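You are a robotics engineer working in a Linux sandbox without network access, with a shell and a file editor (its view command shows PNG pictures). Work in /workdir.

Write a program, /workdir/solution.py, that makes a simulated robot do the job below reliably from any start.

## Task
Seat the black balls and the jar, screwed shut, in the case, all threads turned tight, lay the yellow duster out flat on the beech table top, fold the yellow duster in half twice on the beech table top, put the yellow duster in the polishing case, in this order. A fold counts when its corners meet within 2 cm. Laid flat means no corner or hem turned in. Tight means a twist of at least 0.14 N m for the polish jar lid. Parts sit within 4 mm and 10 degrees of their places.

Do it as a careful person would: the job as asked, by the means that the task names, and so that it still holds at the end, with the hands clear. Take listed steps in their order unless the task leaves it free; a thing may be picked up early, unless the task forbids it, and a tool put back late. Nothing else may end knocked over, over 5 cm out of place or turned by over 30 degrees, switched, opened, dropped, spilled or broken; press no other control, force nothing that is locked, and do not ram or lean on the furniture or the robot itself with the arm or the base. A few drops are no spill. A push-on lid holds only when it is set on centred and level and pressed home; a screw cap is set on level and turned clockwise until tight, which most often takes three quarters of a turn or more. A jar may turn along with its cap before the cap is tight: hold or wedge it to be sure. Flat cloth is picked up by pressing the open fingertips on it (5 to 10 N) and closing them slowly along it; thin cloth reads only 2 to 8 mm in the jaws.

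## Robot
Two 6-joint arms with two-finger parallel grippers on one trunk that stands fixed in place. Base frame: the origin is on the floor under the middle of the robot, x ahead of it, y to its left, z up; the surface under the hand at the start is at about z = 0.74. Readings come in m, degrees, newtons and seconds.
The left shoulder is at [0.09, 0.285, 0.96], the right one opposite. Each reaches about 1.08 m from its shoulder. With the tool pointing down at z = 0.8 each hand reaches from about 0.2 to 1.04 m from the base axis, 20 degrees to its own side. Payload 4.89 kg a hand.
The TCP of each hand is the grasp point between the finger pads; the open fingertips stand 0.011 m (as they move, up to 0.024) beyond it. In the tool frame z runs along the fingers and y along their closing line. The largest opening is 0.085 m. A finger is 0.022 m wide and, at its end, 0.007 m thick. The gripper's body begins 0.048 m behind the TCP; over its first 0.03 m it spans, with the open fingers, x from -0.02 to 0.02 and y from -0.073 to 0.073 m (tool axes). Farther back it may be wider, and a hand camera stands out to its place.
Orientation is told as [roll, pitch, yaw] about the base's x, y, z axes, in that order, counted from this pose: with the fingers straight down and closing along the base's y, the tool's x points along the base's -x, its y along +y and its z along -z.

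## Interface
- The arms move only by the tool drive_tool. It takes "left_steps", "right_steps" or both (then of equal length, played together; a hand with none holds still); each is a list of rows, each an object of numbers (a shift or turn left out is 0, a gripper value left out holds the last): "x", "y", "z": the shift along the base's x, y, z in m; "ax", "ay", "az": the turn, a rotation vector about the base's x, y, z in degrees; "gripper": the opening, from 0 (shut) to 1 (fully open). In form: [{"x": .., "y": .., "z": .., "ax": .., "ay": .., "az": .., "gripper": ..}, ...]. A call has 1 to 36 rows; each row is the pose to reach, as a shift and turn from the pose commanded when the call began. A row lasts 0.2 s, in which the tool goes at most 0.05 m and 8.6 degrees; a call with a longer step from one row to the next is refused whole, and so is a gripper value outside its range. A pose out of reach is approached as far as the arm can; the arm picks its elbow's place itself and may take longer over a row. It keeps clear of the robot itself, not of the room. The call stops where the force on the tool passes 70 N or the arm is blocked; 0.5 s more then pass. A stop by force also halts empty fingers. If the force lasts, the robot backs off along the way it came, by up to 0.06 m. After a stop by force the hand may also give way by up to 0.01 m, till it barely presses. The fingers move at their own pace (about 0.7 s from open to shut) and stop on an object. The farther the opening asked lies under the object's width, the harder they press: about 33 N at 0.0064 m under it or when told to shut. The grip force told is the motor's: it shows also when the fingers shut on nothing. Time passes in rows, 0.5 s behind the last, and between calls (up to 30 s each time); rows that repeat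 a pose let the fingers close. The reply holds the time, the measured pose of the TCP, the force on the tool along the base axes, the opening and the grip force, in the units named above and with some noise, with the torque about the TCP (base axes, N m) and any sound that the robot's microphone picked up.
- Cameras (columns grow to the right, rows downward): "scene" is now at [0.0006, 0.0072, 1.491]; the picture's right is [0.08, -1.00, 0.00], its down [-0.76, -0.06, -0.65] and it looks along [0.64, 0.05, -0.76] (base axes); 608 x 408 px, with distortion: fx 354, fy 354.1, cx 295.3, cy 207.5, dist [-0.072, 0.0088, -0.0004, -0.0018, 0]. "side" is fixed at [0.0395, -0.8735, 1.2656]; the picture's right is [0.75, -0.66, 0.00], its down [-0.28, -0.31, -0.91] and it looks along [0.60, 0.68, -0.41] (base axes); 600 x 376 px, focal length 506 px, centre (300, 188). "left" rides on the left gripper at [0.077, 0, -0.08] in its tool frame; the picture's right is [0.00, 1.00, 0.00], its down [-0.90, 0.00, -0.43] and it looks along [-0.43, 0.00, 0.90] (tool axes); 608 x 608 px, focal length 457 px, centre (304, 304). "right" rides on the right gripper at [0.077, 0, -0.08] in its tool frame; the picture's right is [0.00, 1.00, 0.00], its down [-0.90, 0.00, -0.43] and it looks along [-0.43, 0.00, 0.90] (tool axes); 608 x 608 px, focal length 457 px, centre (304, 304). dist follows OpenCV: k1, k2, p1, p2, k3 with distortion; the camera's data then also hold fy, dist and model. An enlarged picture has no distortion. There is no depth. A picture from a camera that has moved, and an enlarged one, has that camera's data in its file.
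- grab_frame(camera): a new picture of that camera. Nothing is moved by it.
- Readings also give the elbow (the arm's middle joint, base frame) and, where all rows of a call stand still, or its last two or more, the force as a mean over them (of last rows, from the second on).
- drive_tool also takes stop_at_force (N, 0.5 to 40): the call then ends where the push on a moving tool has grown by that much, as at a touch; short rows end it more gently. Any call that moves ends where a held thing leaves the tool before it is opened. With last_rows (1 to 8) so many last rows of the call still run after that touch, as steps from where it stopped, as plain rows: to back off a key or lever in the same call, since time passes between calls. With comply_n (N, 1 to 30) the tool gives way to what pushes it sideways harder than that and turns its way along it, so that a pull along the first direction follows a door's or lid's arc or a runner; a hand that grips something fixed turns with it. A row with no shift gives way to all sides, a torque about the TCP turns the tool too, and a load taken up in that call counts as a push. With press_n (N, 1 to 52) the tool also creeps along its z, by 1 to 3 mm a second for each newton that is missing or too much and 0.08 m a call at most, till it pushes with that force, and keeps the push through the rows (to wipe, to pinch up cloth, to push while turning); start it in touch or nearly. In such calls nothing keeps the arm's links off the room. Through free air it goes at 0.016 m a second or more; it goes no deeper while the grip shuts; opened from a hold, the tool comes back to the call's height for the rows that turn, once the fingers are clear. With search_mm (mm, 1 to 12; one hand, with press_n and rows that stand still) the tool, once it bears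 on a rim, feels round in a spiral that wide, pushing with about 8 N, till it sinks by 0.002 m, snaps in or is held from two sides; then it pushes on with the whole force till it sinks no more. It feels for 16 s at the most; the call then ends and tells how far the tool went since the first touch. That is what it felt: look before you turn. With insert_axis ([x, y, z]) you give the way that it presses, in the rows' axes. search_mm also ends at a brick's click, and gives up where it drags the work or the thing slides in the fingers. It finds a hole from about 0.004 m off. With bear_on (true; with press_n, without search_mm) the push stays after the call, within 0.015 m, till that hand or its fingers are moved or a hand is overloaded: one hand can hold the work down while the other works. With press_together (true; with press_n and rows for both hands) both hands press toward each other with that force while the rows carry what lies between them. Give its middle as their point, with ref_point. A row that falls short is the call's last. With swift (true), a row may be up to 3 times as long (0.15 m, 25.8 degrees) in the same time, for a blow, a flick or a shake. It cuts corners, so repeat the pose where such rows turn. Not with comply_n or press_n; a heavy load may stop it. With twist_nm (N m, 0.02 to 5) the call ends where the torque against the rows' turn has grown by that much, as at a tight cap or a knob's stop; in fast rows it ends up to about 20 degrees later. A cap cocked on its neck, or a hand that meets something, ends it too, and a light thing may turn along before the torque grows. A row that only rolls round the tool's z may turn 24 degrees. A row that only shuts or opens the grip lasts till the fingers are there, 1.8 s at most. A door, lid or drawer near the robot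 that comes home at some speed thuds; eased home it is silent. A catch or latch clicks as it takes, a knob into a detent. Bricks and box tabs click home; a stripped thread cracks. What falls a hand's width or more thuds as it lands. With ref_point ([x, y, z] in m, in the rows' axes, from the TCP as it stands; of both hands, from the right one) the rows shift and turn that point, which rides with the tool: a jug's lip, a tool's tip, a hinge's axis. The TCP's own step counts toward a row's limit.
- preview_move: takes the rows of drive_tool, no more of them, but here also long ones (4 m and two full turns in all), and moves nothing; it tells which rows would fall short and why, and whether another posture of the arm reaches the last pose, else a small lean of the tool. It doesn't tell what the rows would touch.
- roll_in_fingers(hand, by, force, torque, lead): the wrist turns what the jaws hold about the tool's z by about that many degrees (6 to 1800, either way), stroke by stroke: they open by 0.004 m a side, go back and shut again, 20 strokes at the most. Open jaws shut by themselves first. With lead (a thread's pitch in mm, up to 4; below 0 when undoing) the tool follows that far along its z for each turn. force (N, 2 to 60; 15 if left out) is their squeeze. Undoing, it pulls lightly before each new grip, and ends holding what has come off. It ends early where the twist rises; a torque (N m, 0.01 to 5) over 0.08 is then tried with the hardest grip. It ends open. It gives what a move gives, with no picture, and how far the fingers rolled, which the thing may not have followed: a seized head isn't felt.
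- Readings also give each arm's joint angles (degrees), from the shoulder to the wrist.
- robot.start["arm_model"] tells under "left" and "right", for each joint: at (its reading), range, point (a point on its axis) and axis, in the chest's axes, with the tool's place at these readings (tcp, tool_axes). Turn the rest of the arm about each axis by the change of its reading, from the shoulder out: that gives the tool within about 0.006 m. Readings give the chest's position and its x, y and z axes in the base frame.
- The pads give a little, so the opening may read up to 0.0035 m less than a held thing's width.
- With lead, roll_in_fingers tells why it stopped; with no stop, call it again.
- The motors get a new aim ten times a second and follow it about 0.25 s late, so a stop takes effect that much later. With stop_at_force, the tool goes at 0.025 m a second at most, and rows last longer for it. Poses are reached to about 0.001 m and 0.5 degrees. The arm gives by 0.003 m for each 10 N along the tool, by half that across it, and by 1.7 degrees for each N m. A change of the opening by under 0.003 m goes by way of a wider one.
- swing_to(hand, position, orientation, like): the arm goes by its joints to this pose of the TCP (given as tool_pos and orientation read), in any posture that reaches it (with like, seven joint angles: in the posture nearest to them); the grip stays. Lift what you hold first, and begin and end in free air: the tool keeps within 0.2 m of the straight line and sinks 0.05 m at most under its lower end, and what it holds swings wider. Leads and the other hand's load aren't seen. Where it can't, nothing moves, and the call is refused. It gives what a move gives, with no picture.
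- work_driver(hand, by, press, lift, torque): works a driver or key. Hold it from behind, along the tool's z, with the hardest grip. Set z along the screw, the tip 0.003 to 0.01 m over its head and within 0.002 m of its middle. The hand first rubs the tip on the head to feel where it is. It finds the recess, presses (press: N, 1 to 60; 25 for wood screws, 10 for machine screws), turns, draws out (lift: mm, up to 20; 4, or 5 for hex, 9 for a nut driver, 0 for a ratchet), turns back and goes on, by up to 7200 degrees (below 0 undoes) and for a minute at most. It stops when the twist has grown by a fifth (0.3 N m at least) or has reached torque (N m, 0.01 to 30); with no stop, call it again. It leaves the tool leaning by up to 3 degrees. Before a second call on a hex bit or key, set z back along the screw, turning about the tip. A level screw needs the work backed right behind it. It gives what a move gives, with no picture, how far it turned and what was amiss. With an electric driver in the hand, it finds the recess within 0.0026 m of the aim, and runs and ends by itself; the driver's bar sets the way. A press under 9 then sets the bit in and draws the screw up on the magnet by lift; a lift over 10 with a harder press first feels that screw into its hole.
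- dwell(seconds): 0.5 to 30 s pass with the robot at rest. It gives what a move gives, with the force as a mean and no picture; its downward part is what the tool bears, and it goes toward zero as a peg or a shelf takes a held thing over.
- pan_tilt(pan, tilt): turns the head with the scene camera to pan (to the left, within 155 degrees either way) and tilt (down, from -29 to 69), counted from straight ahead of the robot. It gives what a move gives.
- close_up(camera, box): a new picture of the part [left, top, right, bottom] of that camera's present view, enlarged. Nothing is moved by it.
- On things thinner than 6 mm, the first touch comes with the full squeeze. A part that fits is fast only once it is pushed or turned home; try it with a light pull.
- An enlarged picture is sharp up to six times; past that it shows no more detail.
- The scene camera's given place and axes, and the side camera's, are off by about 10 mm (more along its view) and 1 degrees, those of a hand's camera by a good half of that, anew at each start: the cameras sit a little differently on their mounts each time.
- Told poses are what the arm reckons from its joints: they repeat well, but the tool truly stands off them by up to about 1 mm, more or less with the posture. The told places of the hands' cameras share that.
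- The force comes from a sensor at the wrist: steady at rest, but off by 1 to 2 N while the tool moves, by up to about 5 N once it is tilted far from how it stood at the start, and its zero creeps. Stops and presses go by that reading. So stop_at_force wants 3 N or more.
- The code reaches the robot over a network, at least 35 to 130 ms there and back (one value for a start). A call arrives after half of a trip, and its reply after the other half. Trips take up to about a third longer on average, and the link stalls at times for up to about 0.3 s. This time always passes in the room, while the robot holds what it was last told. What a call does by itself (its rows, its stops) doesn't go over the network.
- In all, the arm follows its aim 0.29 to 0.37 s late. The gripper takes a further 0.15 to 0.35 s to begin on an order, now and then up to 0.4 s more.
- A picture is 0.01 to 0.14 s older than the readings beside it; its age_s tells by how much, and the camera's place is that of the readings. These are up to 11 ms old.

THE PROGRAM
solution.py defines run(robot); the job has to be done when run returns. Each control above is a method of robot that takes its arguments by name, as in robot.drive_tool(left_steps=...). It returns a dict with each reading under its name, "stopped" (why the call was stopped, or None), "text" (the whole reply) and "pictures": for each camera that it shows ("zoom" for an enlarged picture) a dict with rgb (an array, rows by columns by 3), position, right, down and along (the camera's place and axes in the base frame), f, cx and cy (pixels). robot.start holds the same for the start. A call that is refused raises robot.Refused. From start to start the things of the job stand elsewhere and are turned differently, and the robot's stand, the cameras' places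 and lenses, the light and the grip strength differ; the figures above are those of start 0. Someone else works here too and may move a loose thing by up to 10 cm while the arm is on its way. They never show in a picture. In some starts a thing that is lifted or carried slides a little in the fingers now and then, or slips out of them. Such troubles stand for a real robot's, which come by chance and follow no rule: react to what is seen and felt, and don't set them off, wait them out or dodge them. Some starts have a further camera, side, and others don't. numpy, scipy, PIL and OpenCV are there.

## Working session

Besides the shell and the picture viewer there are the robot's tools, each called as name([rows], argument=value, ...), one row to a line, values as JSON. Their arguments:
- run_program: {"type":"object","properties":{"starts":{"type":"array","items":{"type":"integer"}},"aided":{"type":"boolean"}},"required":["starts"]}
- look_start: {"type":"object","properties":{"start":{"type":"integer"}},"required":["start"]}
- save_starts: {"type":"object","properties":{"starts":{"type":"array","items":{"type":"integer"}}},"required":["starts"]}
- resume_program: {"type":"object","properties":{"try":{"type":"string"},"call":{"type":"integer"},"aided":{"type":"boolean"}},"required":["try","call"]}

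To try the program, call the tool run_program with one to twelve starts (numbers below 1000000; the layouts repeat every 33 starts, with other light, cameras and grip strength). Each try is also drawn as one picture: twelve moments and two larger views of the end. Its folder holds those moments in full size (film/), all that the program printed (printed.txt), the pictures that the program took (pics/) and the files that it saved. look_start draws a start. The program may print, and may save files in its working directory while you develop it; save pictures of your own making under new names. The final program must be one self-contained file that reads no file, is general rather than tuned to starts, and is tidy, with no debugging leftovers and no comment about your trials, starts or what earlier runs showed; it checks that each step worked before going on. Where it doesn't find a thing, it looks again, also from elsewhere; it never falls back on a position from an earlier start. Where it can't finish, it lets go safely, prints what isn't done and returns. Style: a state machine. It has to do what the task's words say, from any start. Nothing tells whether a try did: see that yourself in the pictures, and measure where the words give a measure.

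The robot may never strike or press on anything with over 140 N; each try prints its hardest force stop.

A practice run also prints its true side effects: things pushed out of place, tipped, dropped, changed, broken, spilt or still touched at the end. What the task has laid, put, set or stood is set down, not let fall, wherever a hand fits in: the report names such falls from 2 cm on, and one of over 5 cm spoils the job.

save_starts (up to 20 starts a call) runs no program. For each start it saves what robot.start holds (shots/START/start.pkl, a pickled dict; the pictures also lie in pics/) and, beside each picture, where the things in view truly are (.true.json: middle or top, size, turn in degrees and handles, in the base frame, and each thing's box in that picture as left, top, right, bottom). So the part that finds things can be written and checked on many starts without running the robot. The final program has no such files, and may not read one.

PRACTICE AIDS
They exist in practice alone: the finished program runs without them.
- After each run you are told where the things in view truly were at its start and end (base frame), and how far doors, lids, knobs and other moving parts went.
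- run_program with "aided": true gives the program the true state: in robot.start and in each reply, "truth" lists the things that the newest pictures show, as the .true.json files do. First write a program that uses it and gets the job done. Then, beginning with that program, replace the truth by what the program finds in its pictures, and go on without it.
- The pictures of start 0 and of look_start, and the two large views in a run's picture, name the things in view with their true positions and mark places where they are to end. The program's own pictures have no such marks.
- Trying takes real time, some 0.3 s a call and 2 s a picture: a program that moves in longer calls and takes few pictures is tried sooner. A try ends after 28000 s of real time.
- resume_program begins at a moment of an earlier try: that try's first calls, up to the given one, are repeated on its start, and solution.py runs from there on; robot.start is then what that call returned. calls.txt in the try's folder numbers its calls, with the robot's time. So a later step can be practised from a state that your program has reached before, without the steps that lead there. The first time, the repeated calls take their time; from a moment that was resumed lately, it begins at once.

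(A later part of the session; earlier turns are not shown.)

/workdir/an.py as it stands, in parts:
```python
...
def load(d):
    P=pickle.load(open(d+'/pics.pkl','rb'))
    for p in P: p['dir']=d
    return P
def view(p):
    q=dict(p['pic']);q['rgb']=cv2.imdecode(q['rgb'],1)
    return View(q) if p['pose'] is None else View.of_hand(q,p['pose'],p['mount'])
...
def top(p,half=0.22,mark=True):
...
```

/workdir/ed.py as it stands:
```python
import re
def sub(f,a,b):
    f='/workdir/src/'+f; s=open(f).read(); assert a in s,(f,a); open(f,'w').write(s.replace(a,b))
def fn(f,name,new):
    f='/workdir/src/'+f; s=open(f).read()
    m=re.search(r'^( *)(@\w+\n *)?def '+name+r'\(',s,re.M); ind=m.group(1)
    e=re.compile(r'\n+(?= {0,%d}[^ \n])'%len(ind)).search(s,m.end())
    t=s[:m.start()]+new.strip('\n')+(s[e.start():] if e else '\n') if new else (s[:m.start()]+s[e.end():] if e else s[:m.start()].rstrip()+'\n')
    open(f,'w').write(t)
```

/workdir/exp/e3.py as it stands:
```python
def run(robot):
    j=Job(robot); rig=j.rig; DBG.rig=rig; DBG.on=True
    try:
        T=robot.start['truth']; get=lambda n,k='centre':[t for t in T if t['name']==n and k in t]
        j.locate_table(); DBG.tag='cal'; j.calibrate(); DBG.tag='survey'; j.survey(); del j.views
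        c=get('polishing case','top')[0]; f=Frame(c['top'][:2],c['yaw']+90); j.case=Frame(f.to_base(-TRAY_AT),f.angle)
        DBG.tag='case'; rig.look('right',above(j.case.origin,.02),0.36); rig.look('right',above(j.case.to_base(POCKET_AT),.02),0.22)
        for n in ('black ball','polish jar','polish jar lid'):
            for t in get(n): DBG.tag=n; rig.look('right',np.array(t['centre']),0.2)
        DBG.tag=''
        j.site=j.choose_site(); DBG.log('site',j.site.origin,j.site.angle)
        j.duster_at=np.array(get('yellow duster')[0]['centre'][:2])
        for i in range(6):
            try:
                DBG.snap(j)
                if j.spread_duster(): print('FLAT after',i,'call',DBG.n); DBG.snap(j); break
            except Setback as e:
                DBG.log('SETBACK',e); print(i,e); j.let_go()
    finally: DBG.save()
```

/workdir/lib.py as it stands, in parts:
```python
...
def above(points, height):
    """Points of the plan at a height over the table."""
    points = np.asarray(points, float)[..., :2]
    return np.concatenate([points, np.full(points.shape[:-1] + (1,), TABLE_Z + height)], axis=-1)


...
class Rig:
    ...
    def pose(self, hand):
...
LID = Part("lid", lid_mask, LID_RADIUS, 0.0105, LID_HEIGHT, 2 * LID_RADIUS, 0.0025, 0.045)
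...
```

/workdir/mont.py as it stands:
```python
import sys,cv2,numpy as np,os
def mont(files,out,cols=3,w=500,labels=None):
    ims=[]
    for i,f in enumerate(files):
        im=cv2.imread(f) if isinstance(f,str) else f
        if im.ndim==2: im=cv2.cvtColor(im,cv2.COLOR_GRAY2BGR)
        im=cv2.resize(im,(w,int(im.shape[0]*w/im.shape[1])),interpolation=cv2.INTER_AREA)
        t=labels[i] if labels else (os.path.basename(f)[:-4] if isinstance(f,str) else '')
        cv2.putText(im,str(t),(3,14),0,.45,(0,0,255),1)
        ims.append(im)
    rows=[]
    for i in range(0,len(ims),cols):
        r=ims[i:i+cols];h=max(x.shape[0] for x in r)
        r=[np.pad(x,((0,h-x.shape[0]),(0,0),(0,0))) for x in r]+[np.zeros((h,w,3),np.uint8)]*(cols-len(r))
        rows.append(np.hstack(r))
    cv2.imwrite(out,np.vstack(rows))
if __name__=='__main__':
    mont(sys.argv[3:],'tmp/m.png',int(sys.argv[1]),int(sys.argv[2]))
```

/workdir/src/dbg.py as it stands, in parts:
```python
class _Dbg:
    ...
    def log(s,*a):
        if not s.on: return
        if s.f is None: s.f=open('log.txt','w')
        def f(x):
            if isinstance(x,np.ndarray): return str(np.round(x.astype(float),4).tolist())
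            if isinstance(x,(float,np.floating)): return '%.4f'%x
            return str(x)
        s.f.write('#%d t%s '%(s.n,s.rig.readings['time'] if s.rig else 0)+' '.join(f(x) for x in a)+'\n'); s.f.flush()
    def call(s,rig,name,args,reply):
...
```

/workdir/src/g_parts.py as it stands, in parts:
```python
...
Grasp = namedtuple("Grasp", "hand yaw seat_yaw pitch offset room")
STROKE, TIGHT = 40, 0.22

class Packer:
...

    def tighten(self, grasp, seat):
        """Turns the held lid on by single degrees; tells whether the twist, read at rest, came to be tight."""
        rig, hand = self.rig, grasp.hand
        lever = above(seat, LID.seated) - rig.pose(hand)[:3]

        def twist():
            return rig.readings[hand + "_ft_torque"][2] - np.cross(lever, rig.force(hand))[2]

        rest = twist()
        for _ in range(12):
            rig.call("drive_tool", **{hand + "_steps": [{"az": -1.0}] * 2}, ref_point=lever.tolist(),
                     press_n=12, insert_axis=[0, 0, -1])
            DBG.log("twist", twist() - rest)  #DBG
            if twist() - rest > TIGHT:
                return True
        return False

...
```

run_program(starts=[0,1,2,3,4,5,6,7,9,12,17,19], aided=true)

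```text
start 0: the program ran to its end; ended at 550 s after 302 calls; force stops 0; side effects: none; picture: runs/009_start0/film.png
truly, at the start (base frame, m): polish jar middle [0.613, -0.04, 0.763], turned 111.0 degrees; black ball middle [0.502, -0.427, 0.746], turned -173.0 degrees; black ball middle [0.483, -0.158, 0.746], turned -74.0 degrees; polish jar lid middle [0.529, -0.025, 0.746], turned -83.0 degrees; yellow duster middle [0.62, 0.368, 0.761], its own corners [[0.603, 0.38, 0.742], [0.622, 0.272, 0.741], [0.582, 0.434, 0.767], [0.62, 0.468, 0.741]], 19% lying open; beech table top top [0.743, 0.08, 0.74], turned 90.0 degrees; polishing case top [0.679, -0.235, 0.745], turned -90.0 degrees; ball rest middle [0.517, -0.318, 0.744], turned 0.0 degrees; polishing case middle [0.713, -0.235, 0.75], turned -90.0 degrees; light switch rocker middle [1.034, 0.55, 1.143], turned to 7.0 degrees (shut -7.0, open 7.0)
truly, at the end (base frame, m): polish jar middle [0.806, -0.235, 0.767], turned 88.0 degrees; black ball middle [0.806, -0.304, 0.762], turned -171.0 degrees; black ball middle [0.806, -0.165, 0.762], turned -90.0 degrees; polish jar lid middle [0.806, -0.235, 0.788], turned 155.0 degrees; yellow duster middle [0.751, 0.064, 0.745], its own corners [[0.813, -0.007, 0.742], [0.801, 0.019, 0.744], [0.804, -0.025, 0.741], [0.807, -0.012, 0.75]], 27% lying open; beech table top top [0.743, 0.08, 0.74], turned 90.0 degrees; polishing case top [0.68, -0.234, 0.745], turned -90.0 degrees; ball rest middle [0.517, -0.318, 0.744], turned 0.0 degrees
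truly, parts that move: light switch rocker turns from -7 (shut) to 7 (open) degrees: 7 at the start, 7 to 7 on the way, 7 at the end

start 1: the program ran to its end; ended at 588 s after 322 calls; force stops 0; side effects: none; picture: runs/009_start1/film.png
truly, at the start (base frame, m): polish jar middle [0.503, -0.173, 0.763], turned -91.0 degrees; black ball middle [0.511, -0.238, 0.751], turned -99.0 degrees; black ball middle [0.538, -0.333, 0.746], turned 11.0 degrees; polish jar lid middle [0.586, -0.031, 0.746], turned 66.0 degrees; yellow duster middle [0.674, 0.459, 0.762], its own corners [[0.671, 0.469, 0.741], [0.635, 0.357, 0.741], [0.63, 0.455, 0.789], [0.727, 0.56, 0.74]], 23% lying open; beech table top top [0.743, 0.08, 0.74], turned 90.0 degrees; polishing case top [0.679, -0.235, 0.745], turned -90.0 degrees; ball rest middle [0.507, -0.258, 0.744], turned -13.0 degrees; polishing case middle [0.713, -0.235, 0.75], turned -90.0 degrees; light switch rocker middle [1.034, 0.55, 1.143], turned to 7.0 degrees (shut -7.0, open 7.0)
truly, at the end (base frame, m): polish jar middle [0.806, -0.235, 0.767], turned -152.0 degrees; black ball middle [0.805, -0.305, 0.762], turned -97.0 degrees; black ball middle [0.806, -0.165, 0.762], turned 11.0 degrees; polish jar lid middle [0.806, -0.235, 0.788], turned -57.0 degrees; yellow duster middle [0.581, 0.024, 0.744], its own corners [[0.509, -0.017, 0.767], [0.505, -0.042, 0.743], [0.502, -0.019, 0.744], [0.502, -0.024, 0.741]], 27% lying open; beech table top top [0.743, 0.08, 0.74], turned 90.0 degrees; polishing case top [0.68, -0.235, 0.745], turned -90.0 degrees
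truly, parts that move: light switch rocker turns from -7 (shut) to 7 (open) degrees: 7 at the start, 7 to 7 on the way, 7 at the end
the left hand has no hold of the duster

start 2: the program ran to its end; ended at 613 s after 345 calls; force stops 0; side effects: none; picture: runs/009_start2/film.png
truly, at the start (base frame, m): polish jar middle [0.652, 0.035, 0.763], turned -136.0 degrees; black ball middle [0.548, -0.361, 0.746], turned 118.0 degrees; black ball middle [0.534, -0.095, 0.746], turned 177.0 degrees; polish jar lid middle [0.577, -0.165, 0.746], turned -103.0 degrees; yellow duster middle [0.786, 0.46, 0.76], its own corners [[0.779, 0.459, 0.741], [0.811, 0.339, 0.751], [0.754, 0.451, 0.801], [0.797, 0.587, 0.741]], 24% lying open; beech table top top [0.793, 0.13, 0.74], turned 90.0 degrees; polishing case top [0.729, -0.185, 0.745], turned -90.0 degrees; ball rest middle [0.567, -0.268, 0.744], turned 0.0 degrees; polishing case middle [0.763, -0.185, 0.75], turned -90.0 degrees
truly, at the end (base frame, m): polish jar middle [0.857, -0.184, 0.767], turned 148.0 degrees; black ball middle [0.857, -0.115, 0.762], turned 160.0 degrees; polish jar lid middle [0.857, -0.184, 0.788], turned 155.0 degrees; yellow duster middle [0.617, 0.116, 0.75], its own corners [[0.724, 0.107, 0.751], [0.646, 0.063, 0.751], [0.694, 0.26, 0.742], [0.605, -0.014, 0.741]], 35% lying open; beech table top top [0.793, 0.13, 0.74], turned 90.0 degrees; polishing case top [0.731, -0.184, 0.745], turned -90.0 degrees
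truly, parts that move: light switch rocker turns from -7 (shut) to 7 (open) degrees: 7 at the start, 7 to 7 on the way, 7 at the end
stopped in row 13 (right hand): the held thing left the tool; the comm
the lid is not held as it should be
the left hand has no hold of the duster
the left hand has no hold of the duster
the left hand has no hold of the duster

start 3: the program ran to its end; ended at 507 s after 284 calls; force stops 0; side effects: none; picture: runs/009_start3/film.png
truly, at the start (base frame, m): polish jar middle [0.606, -0.455, 0.763], turned -111.0 degrees; black ball middle [0.71, -0.464, 0.746], turned 165.0 degrees; black ball middle [0.658, -0.037, 0.746], turned -55.0 degrees; polish jar lid middle [0.723, -0.019, 0.746], turned -124.0 degrees; yellow duster middle [0.77, 0.311, 0.76], its own corners [[0.752, 0.31, 0.745], [0.776, 0.208, 0.742], [0.724, 0.309, 0.802], [0.814, 0.446, 0.743]], 19% lying open; beech table top top [0.843, 0.03, 0.74], turned 90.0 degrees; polishing case top [0.779, -0.285, 0.745], turned -90.0 degrees; ball rest middle [0.617, -0.368, 0.744], turned 0.0 degrees
truly, at the end (base frame, m): polish jar middle [0.905, -0.285, 0.767], turned -152.0 degrees; black ball middle [0.905, -0.215, 0.762], turned 180.0 degrees; polish jar lid middle [0.905, -0.285, 0.788], turned 129.0 degrees; yellow duster middle [0.79, 0.28, 0.752], its own corners [[0.78, 0.17, 0.743], [0.724, 0.209, 0.741], [0.815, 0.215, 0.741], [0.779, 0.304, 0.746]], 23% lying open; beech table top top [0.843, 0.03, 0.74], turned 90.0 degrees; polishing case top [0.779, -0.285, 0.745], turned -90.0 degrees; ball rest middle [0.617, -0.368, 0.744], turned 0.0 degrees
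truly, parts that move: light switch rocker turns from -7 (shut) to 7 (open) degrees: 7 at the start, 7 to 7 on the way, 7 at the end
the right hand has no hold of the duster
stopped in row 25 (right hand): the held thing left the tool; the comm
the left hand has no hold of the duster

start 4: the program ran to its end; ended at 551 s after 300 calls; force stops 0; side effects: none; picture: runs/009_start4/film.png
truly, at the start (base frame, m): polish jar middle [0.598, -0.414, 0.763], turned -132.0 degrees; black ball middle [0.524, -0.089, 0.746], turned 78.0 degrees; black ball middle [0.668, -0.42, 0.746], turned 67.0 degrees; polish jar lid middle [0.566, -0.218, 0.746], turned -69.0 degrees; yellow duster middle [0.774, 0.408, 0.76], its own corners [[0.772, 0.415, 0.741], [0.726, 0.313, 0.741], [0.751, 0.429, 0.785], [0.846, 0.535, 0.741]], 23% lying open; beech table top top [0.793, 0.08, 0.74], turned 90.0 degrees; polishing case top [0.729, -0.235, 0.745], turned -90.0 degrees; ball rest middle [0.567, -0.318, 0.744], turned 0.0 degrees; polishing case middle [0.763, -0.235, 0.75], turned -90.0 degrees
truly, at the end (base frame, m): polish jar middle [0.857, -0.234, 0.767], turned -101.0 degrees; black ball middle [0.868, -0.165, 0.762], turned 74.0 degrees; polish jar lid middle [0.857, -0.234, 0.788], turned -170.0 degrees; yellow duster middle [0.756, 0.234, 0.743], its own corners [[0.633, 0.249, 0.75], [0.606, 0.259, 0.744], [0.888, 0.312, 0.753], [0.854, 0.249, 0.746]], 44% lying open; beech table top top [0.793, 0.08, 0.74], turned 90.0 degrees; polishing case top [0.732, -0.216, 0.745], turned -98.0 degrees; ball rest middle [0.567, -0.318, 0.744], turned 0.0 degrees
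truly, parts that move: light switch rocker turns from -7 (shut) to 7 (open) degrees: 7 at the start, 7 to 7 on the way, 7 at the end

start 5: the program ran to its end; ended at 634 s after 330 calls; force stops 0; side effects: none; picture: runs/009_start5/film.png
truly, at the start (base frame, m): polish jar middle [0.555, -0.135, 0.763], turned -41.0 degrees; black ball middle [0.523, -0.209, 0.746], turned 161.0 degrees; black ball middle [0.672, -0.328, 0.746], turned 93.0 degrees; polish jar lid middle [0.56, 0.071, 0.746], turned -54.0 degrees; yellow duster middle [0.658, 0.503, 0.754], its own corners [[0.678, 0.506, 0.741], [0.683, 0.415, 0.741], [0.608, 0.519, 0.754], [0.66, 0.635, 0.741]], 22% lying open; beech table top top [0.793, 0.13, 0.74], turned 90.0 degrees; polishing case top [0.729, -0.185, 0.745], turned -90.0 degrees; ball rest middle [0.567, -0.268, 0.744], turned 0.0 degrees; polishing case middle [0.763, -0.185, 0.75], turned -90.0 degrees
truly, at the end (base frame, m): polish jar middle [0.857, -0.185, 0.767], turned -32.0 degrees; black ball middle [0.857, -0.255, 0.762], turned 161.0 degrees; black ball middle [0.858, -0.115, 0.762], turned 96.0 degrees; polish jar lid middle [0.857, -0.185, 0.788], turned -175.0 degrees; yellow duster middle [0.673, 0.222, 0.745], its own corners [[0.618, 0.205, 0.742], [0.54, 0.251, 0.756], [0.82, 0.285, 0.741], [0.685, 0.196, 0.752]], 43% lying open; beech table top top [0.793, 0.13, 0.74], turned 90.0 degrees; polishing case top [0.731, -0.184, 0.745], turned -90.0 degrees
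stopped in row 6 (left hand): the held thing left the tool; the comman

start 6: the program ran to its end; ended at 611 s after 334 calls; force stops 0; side effects: none; picture: runs/009_start6/film.png
truly, at the start (base frame, m): polish jar middle [0.471, -0.128, 0.763], turned -101.0 degrees; black ball middle [0.476, -0.289, 0.746], turned 142.0 degrees; black ball middle [0.468, -0.212, 0.746], turned -122.0 degrees; polish jar lid middle [0.5, -0.565, 0.746], turned 164.0 degrees; yellow duster middle [0.647, 0.259, 0.761], its own corners [[0.683, 0.241, 0.741], [0.658, 0.166, 0.741], [0.585, 0.265, 0.764], [0.681, 0.401, 0.741]], 23% lying open; beech table top top [0.693, -0.02, 0.74], turned 90.0 degrees; polishing case top [0.629, -0.335, 0.745], turned -90.0 degrees; ball rest middle [0.467, -0.418, 0.744], turned 0.0 degrees; polishing case middle [0.663, -0.335, 0.75], turned -90.0 degrees
truly, at the end (base frame, m): polish jar middle [0.757, -0.335, 0.767], turned -152.0 degrees; black ball middle [0.757, -0.265, 0.762], turned 141.0 degrees; black ball middle [0.756, -0.405, 0.762], turned -137.0 degrees; polish jar lid middle [0.757, -0.335, 0.788], turned 116.0 degrees; yellow duster middle [0.56, -0.015, 0.745], its own corners [[0.495, -0.085, 0.744], [0.498, -0.083, 0.743], [0.585, -0.08, 0.744], [0.496, -0.099, 0.744]], 27% lying open; beech table top top [0.693, -0.02, 0.74], turned 90.0 degrees; polishing case top [0.631, -0.334, 0.745], turned -90.0 degrees
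truly, parts that move: light switch rocker turns from -7 (shut) to 7 (open) degrees: 7 at the start, 7 to 7 on the way, 7 at the end

start 7: the program ran to its end; ended at 653 s after 352 calls; force stops 0; side effects: none; picture: runs/009_start7/film.png
truly, at the start (base frame, m): polish jar middle [0.464, -0.13, 0.762], turned 63.0 degrees; black ball middle [0.507, -0.438, 0.746], turned -16.0 degrees; black ball middle [0.533, -0.221, 0.746], turned 129.0 degrees; polish jar lid middle [0.666, -0.063, 0.746], turned 150.0 degrees; yellow duster middle [0.69, 0.392, 0.757], its own corners [[0.688, 0.4, 0.741], [0.64, 0.299, 0.742], [0.712, 0.32, 0.741], [0.771, 0.489, 0.741]], 28% lying open; beech table top top [0.743, 0.03, 0.74], turned 90.0 degrees; polishing case top [0.679, -0.285, 0.745], turned -90.0 degrees; ball rest middle [0.517, -0.368, 0.744], turned 0.0 degrees; polishing case middle [0.713, -0.285, 0.75], turned -90.0 degrees
truly, at the end (base frame, m): polish jar middle [0.805, -0.285, 0.767], turned 28.0 degrees; black ball middle [0.806, -0.215, 0.762], turned 78.0 degrees; black ball middle [0.805, -0.355, 0.762], turned 114.0 degrees; polish jar lid middle [0.805, -0.285, 0.788], turned 43.0 degrees; yellow duster middle [0.536, 0.03, 0.745], its own corners [[0.486, -0.066, 0.754], [0.523, -0.04, 0.748], [0.521, -0.044, 0.741], [0.502, 0.051, 0.743]], 30% lying open; beech table top top [0.743, 0.03, 0.74], turned 90.0 degrees; polishing case top [0.679, -0.284, 0.745], turned -90.0 degrees; ball rest middle [0.517, -0.368, 0.744], turned 0.0 degrees
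the jar is not held as it should be
the right hand has no hold of the duster
the right hand has no hold of the duster

start 9: the program ran to its end; ended at 590 s after 311 calls; force stops 0; side effects: none; picture: runs/009_start9/film.png
truly, at the start (base frame, m): polish jar middle [0.52, -0.039, 0.763], turned -142.0 degrees; black ball middle [0.553, -0.45, 0.746], turned -70.0 degrees; black ball middle [0.497, -0.233, 0.746], turned 177.0 degrees; polish jar lid middle [0.487, -0.127, 0.746], turned 172.0 degrees; yellow duster middle [0.693, 0.479, 0.753], its own corners [[0.721, 0.483, 0.741], [0.749, 0.377, 0.742], [0.618, 0.484, 0.742], [0.691, 0.62, 0.741]], 24% lying open; beech table top top [0.743, 0.08, 0.74], turned 90.0 degrees; polishing case top [0.679, -0.235, 0.745], turned -90.0 degrees; ball rest middle [0.517, -0.318, 0.744], turned 0.0 degrees; polishing case middle [0.713, -0.235, 0.75], turned -90.0 degrees
truly, at the end (base frame, m): polish jar middle [0.807, -0.234, 0.767], turned -153.0 degrees; black ball middle [0.807, -0.304, 0.762], turned -59.0 degrees; black ball middle [0.807, -0.165, 0.762], turned -162.0 degrees; polish jar lid middle [0.807, -0.234, 0.788], turned 64.0 degrees; yellow duster middle [0.549, 0.224, 0.745], its own corners [[0.49, 0.307, 0.749], [0.483, 0.292, 0.763], [0.501, 0.305, 0.752], [0.598, 0.179, 0.754]], 27% lying open; beech table top top [0.743, 0.08, 0.74], turned 90.0 degrees; polishing case top [0.681, -0.233, 0.745], turned -91.0 degrees; ball rest middle [0.517, -0.318, 0.744], turned 0.0 degrees
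truly, parts that move: light switch rocker turns from -7 (shut) to 7 (open) degrees: 7 at the start, 7 to 7 on the way, 7 at the end

start 12: the program ran to its end; ended at 592 s after 327 calls; force stops 0; side effects: none; picture: runs/009_start12/film.png
truly, at the start (base frame, m): polish jar middle [0.708, -0.464, 0.763], turned -115.0 degrees; black ball middle [0.599, -0.207, 0.746], turned -95.0 degrees; black ball middle [0.578, -0.326, 0.751], turned -79.0 degrees; polish jar lid middle [0.672, -0.104, 0.746], turned -151.0 degrees; yellow duster middle [0.776, 0.351, 0.762], its own corners [[0.786, 0.357, 0.74], [0.767, 0.25, 0.742], [0.723, 0.362, 0.765], [0.825, 0.466, 0.741]], 23% lying open; beech table top top [0.793, 0.03, 0.74], turned 90.0 degrees; polishing case top [0.729, -0.285, 0.745], turned -90.0 degrees; ball rest middle [0.571, -0.306, 0.744], turned 23.0 degrees; polishing case middle [0.763, -0.285, 0.75], turned -90.0 degrees
truly, at the end (base frame, m): polish jar middle [0.856, -0.285, 0.767], turned -92.0 degrees; black ball middle [0.855, -0.355, 0.762], turned -116.0 degrees; black ball middle [0.855, -0.215, 0.762], turned -78.0 degrees; polish jar lid middle [0.856, -0.285, 0.788], turned 102.0 degrees; yellow duster middle [0.735, 0.202, 0.748], its own corners [[0.808, 0.243, 0.754], [0.811, 0.224, 0.745], [0.678, 0.296, 0.741], [0.799, 0.262, 0.741]], 28% lying open; beech table top top [0.793, 0.03, 0.74], turned 90.0 degrees; polishing case top [0.73, -0.285, 0.745], turned -90.0 degrees; ball rest middle [0.571, -0.308, 0.744], turned 26.0 degrees
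truly, parts that move: light switch rocker turns from -7 (shut) to 7 (open) degrees: 7 at the start, 7 to 7 on the way, 7 at the end

start 17: the program ran to its end; ended at 587 s after 335 calls; force stops 0; side effects: none; picture: runs/009_start17/film.png
truly, at the start (base frame, m): polish jar middle [0.478, -0.107, 0.763], turned -27.0 degrees; black ball middle [0.58, -0.449, 0.746], turned 155.0 degrees; black ball middle [0.386, -0.229, 0.746], turned -108.0 degrees; polish jar lid middle [0.432, -0.193, 0.746], turned -94.0 degrees; yellow duster middle [0.577, 0.387, 0.759], its own corners [[0.575, 0.401, 0.741], [0.506, 0.304, 0.741], [0.671, 0.345, 0.741], [0.618, 0.496, 0.741]], 28% lying open; beech table top top [0.643, 0.03, 0.74], turned 90.0 degrees; polishing case top [0.579, -0.285, 0.745], turned -90.0 degrees; polishing case middle [0.613, -0.285, 0.75], turned -90.0 degrees; ball rest middle [0.417, -0.368, 0.744], turned 0.0 degrees
truly, at the end (base frame, m): polish jar middle [0.706, -0.286, 0.767], turned -32.0 degrees; black ball middle [0.706, -0.215, 0.762], turned 166.0 degrees; black ball middle [0.706, -0.356, 0.762], turned -123.0 degrees; polish jar lid middle [0.706, -0.286, 0.788], turned 159.0 degrees; yellow duster middle [0.6, 0.086, 0.742], its own corners [[0.471, -0.017, 0.754], [0.735, -0.055, 0.742], [0.741, 0.228, 0.741], [0.516, 0.227, 0.743]], 87% lying open; beech table top top [0.643, 0.03, 0.74], turned 90.0 degrees; polishing case top [0.58, -0.285, 0.745], turned -90.0 degrees; ball rest middle [0.417, -0.368, 0.744], turned 0.0 degrees
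truly, parts that move: light switch rocker turns from -7 (shut) to 7 (open) degrees: 7 at the start, 7 to 7 on the way, 7 at the end
the jar is no longer where it was seen
the left hand has no hold of the duster
the right hand has no hold of the duster
the left hand has no hold of the duster
the left hand has no hold of the duster

start 19: the program ran to its end; ended at 588 s after 323 calls; force stops 0; side effects: none; picture: runs/009_start19/film.png
truly, at the start (base frame, m): polish jar middle [0.557, -0.103, 0.763], turned 0.0 degrees; black ball middle [0.532, -0.26, 0.746], turned 7.0 degrees; black ball middle [0.478, -0.421, 0.746], turned 87.0 degrees; polish jar lid middle [0.559, -0.474, 0.746], turned -26.0 degrees; yellow duster middle [0.682, 0.378, 0.756], its own corners [[0.704, 0.382, 0.741], [0.728, 0.291, 0.741], [0.626, 0.34, 0.747], [0.683, 0.527, 0.741]], 24% lying open; beech table top top [0.743, 0.03, 0.74], turned 90.0 degrees; polishing case top [0.679, -0.285, 0.745], turned -90.0 degrees; ball rest middle [0.517, -0.368, 0.744], turned 0.0 degrees; polishing case middle [0.713, -0.285, 0.75], turned -90.0 degrees; light switch rocker middle [1.033, 0.5, 1.143], turned to 7.0 degrees (shut -7.0, open 7.0)
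truly, at the end (base frame, m): polish jar middle [0.805, -0.284, 0.767], turned -32.0 degrees; black ball middle [0.806, -0.214, 0.762], turned 6.0 degrees; polish jar lid middle [0.805, -0.284, 0.788], turned -105.0 degrees; yellow duster middle [0.693, 0.06, 0.751], its own corners [[0.649, 0.084, 0.741], [0.629, 0.016, 0.772], [0.659, 0.118, 0.741], [0.773, 0.066, 0.741]], 26% lying open; beech table top top [0.743, 0.03, 0.74], turned 90.0 degrees; polishing case top [0.679, -0.284, 0.745], turned -90.0 degrees; ball rest middle [0.517, -0.368, 0.744], turned 0.0 degrees
truly, parts that move: light switch rocker turns from -7 (shut) to 7 (open) degrees: 7 at the start, 7 to 7 on the way, 7 at the end
the left hand has no hold of the duster
the left hand has no hold of the duster
stopped in row 9 (left hand): the held thing left the tool; the comman
```

```bash
cd /workdir && for s in 3 4 0; do echo == $s; grep -E "^#[0-9]+ t[0-9.]+ (jar over|twist|turned|TRUE (tight|more))" runs/009_start$s/log.txt | cut -d' ' -f3- | sed "s/'name': 'polish//; s/'centre': //; s/, 'tilt.*//; s/twist //" | tr '\n' ';'; echo; done;  grep -h -o -i -E "sound.*|crack.*|heard.*" runs/009_*/log.txt | sort | uniq -c; for d in runs/009_*; do grep " turned " $d/log.txt | grep True | cut -d' ' -f4 | tr '\n' ' '; echo -n '| '; done; python3 - <<'E'
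from an import *
ims=[];lab=[]
for s in (0,4,1,6,2,17,3,19,12,9,5,7):
    PP=[p for p in load(f'runs/009_start{s}') if p['tag'] in('duster','before1','before2','folded')][1:]
    ims+=[top(p,0.2) for p in PP];lab+=[f"{s} #{p['n']}" for p in PP]
mont(ims,'tmp/m.png',14,140,lab)
E
```

```text
== 3
jar over home [0.0011, 0.0006, 0.0149];jar over home [-0.0022, -0.0007, 0.0001];turned 80.0000 False;turned 160.1998 False;turned 240.4005 False;turned 320.1009 False;turned 399.7001 False;turned 444.0002 True;0.0588;0.1187;0.1088;0.2189;0.2289;TRUE tight { jar', [0.905, -0.285, 0.767], 'yaw': -152.0;TRUE tight { jar lid', [0.905, -0.285, 0.788], 'yaw': 135.0;0.0300;-0.0000;0.0397;-0.0003;0.0097;-0.0003;-0.0203;0.0398;0.0598;0.0497;0.0398;0.0698;TRUE more { jar', [0.905, -0.285, 0.767], 'yaw': -152.0;TRUE more { jar lid', [0.905, -0.285, 0.788], 'yaw': 129.0;0.2002;0.2101;0.2403;TRUE more { jar', [0.905, -0.285, 0.767], 'yaw': -153.0;TRUE more { jar lid', [0.905, -0.285, 0.788], 'yaw': 129.0;
== 4
jar over home [0.0008, 0.0003, 0.0003];turned 80.1002 False;turned 160.1000 False;turned 239.9001 False;turned 319.7997 False;turned 399.8001 False;turned 443.9002 True;0.0497;0.1098;0.0801;0.0703;0.1003;0.0499;0.1402;0.1504;0.1001;0.0601;0.0799;0.1098;turned 455.0011 True;0.1223;0.1526;0.2522;TRUE tight { jar', [0.856, -0.235, 0.767], 'yaw': -101.0;TRUE tight { jar lid', [0.856, -0.235, 0.788], 'yaw': -166.0;0.0098;0.0106;0.0000;0.0905;0.2597;TRUE more { jar', [0.856, -0.235, 0.767], 'yaw': -101.0;TRUE more { jar lid', [0.856, -0.235, 0.788], 'yaw': -170.0;0.0201;0.1203;0.2386;TRUE more { jar', [0.857, -0.234, 0.767], 'yaw': -101.0;TRUE more { jar lid', [0.857, -0.234, 0.788], 'yaw': -171.0;
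== 0
jar over home [0.0001, 0.0003, 0.0006];turned 79.6994 False;turned 159.6993 False;turned 239.4993 False;turned 319.2003 False;turned 399.2008 False;turned 442.2006 True;0.0295;0.0893;0.1193;0.2293;TRUE tight { jar', [0.806, -0.235, 0.767], 'yaw': 88.0;TRUE tight { jar lid', [0.806, -0.235, 0.788], 'yaw': 162.0;0.0300;0.0099;-0.0201;0.0099;0.0100;0.0300;0.0100;0.3000;TRUE more { jar', [0.806, -0.235, 0.767], 'yaw': 88.0;TRUE more { jar lid', [0.806, -0.235, 0.788], 'yaw': 155.0;0.1794;0.0195;0.1197;0.0694;-0.0100;0.0494;0.0297;0.0195;-0.0204;-0.0604;-0.0603;-0.0906;TRUE more { jar', [0.806, -0.235, 0.767], 'yaw': 87.0;TRUE more { jar lid', [0.806, -0.235, 0.788], 'yaw': 155.0;
442.2006 | 444.8005 | 443.9001 | 443.8009 | 443.0009 | 443.0995 | 444.0002 | 443.9002 455.0011 | 443.7008 | 441.3987 | 443.0000 | 442.1995 | 
```

View /workdir/tmp/m.png

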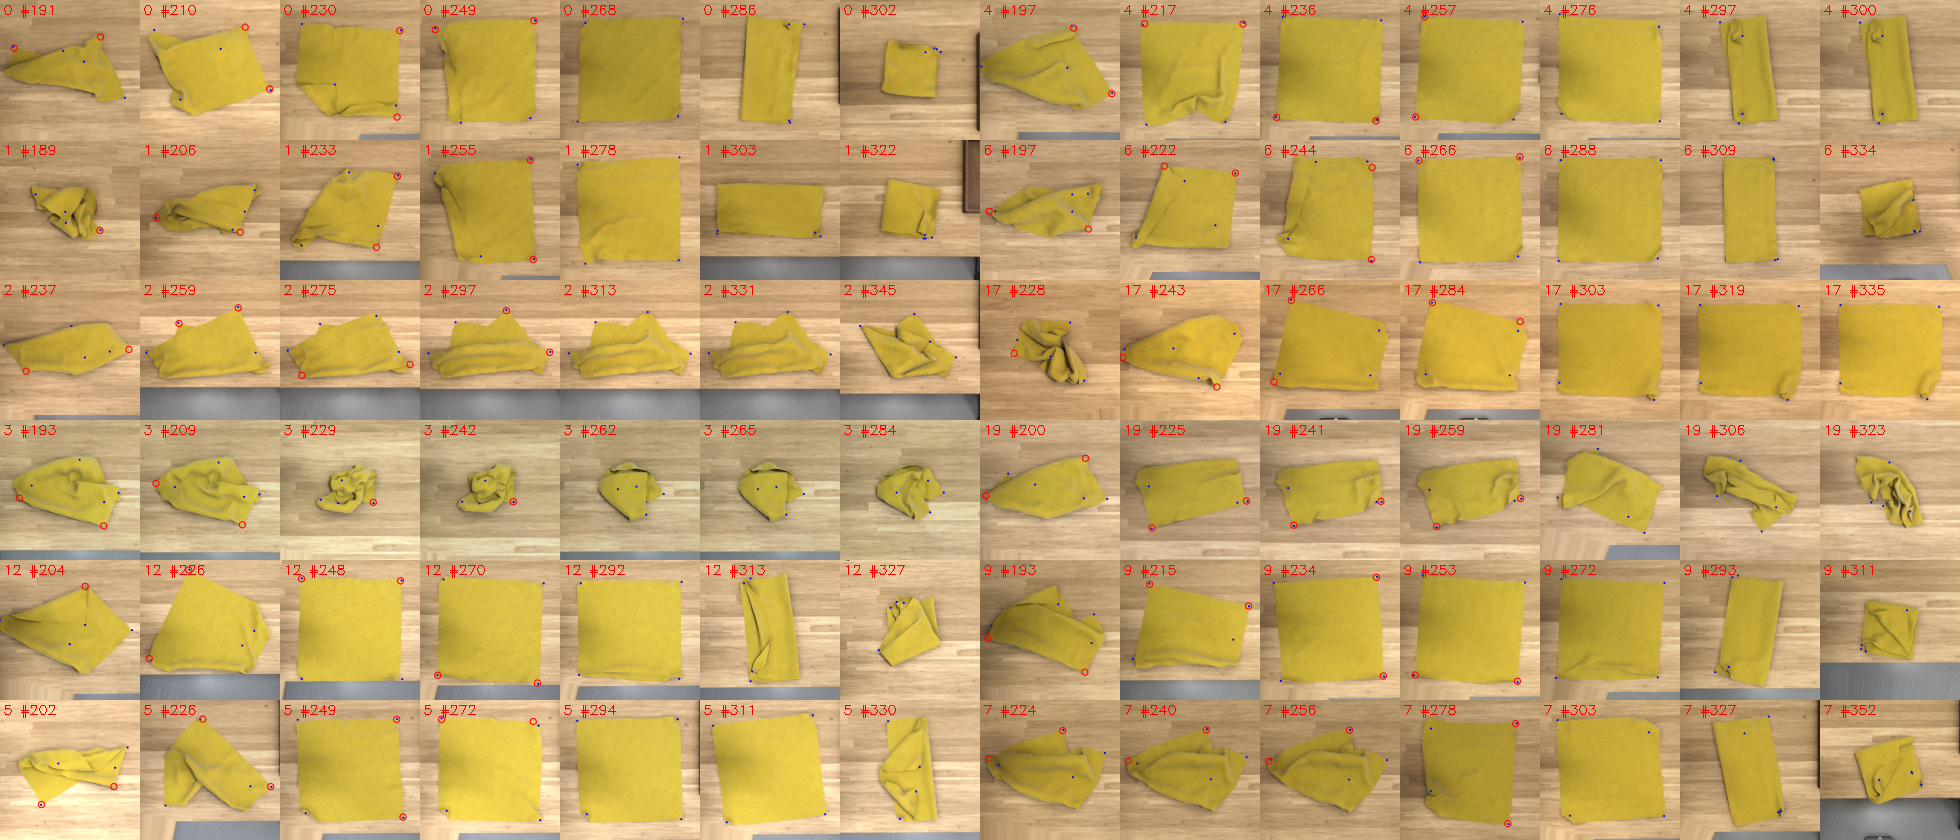

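```bash
cd /workdir && python3 - <<'E'
from ed import *
fn('g_parts.py','tighten','''
    def tighten(self, grasp, seat):
        """Turns the lid on slowly, pressing so that the case stays put; tells whether the twist came to be tight."""
        lever = above(seat, LID.seated) - self.rig.pose(grasp.hand)[:3]
        rows = [{"az": -max(row, 0.0)} for row in range(-8, 19)]
        stopped = self.rig.call("drive_tool", **{grasp.hand + "_steps": rows}, ref_point=lever.tolist(),
                                press_n=16, insert_axis=[0, 0, -1], twist_nm=TIGHT)["stopped"]
        return "torque" in (stopped or "")
''')
sub('g_parts.py',"40, 0.22","40, 0.28")
E
python3 - <<'E'
from an import *
ims=[];lab=[]
for s in (4,6,17,12,5,19):
    A=load(f'runs/009_start{s}');n1=[p['n'] for p in A if p['tag']=='before1'][0];n2=[p['n'] for p in A if p['tag']=='before2'][0]
    L=open(f'runs/009_start{s}/log.txt').read().split('\n')
    PP=[p for p in A if p['tag'] in('pinched','laid') and p['n']<n2][-12:]
    for p in PP:
        l=[l for l in L if 'drive_tool' in l and int(l.split()[0][1:])<p['n']][-1];w=l.split(' '+p['cam'][0]+' [')[1].split(' w ')[1][:6]
        ims.append(view(p).rgb[250:480,190:420,::-1].copy());lab.append(f"{s} {p['tag'][:3]} {w}")
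mont(ims,'tmp/m.png',12,160,lab)
E
```

```text
(no output)
```

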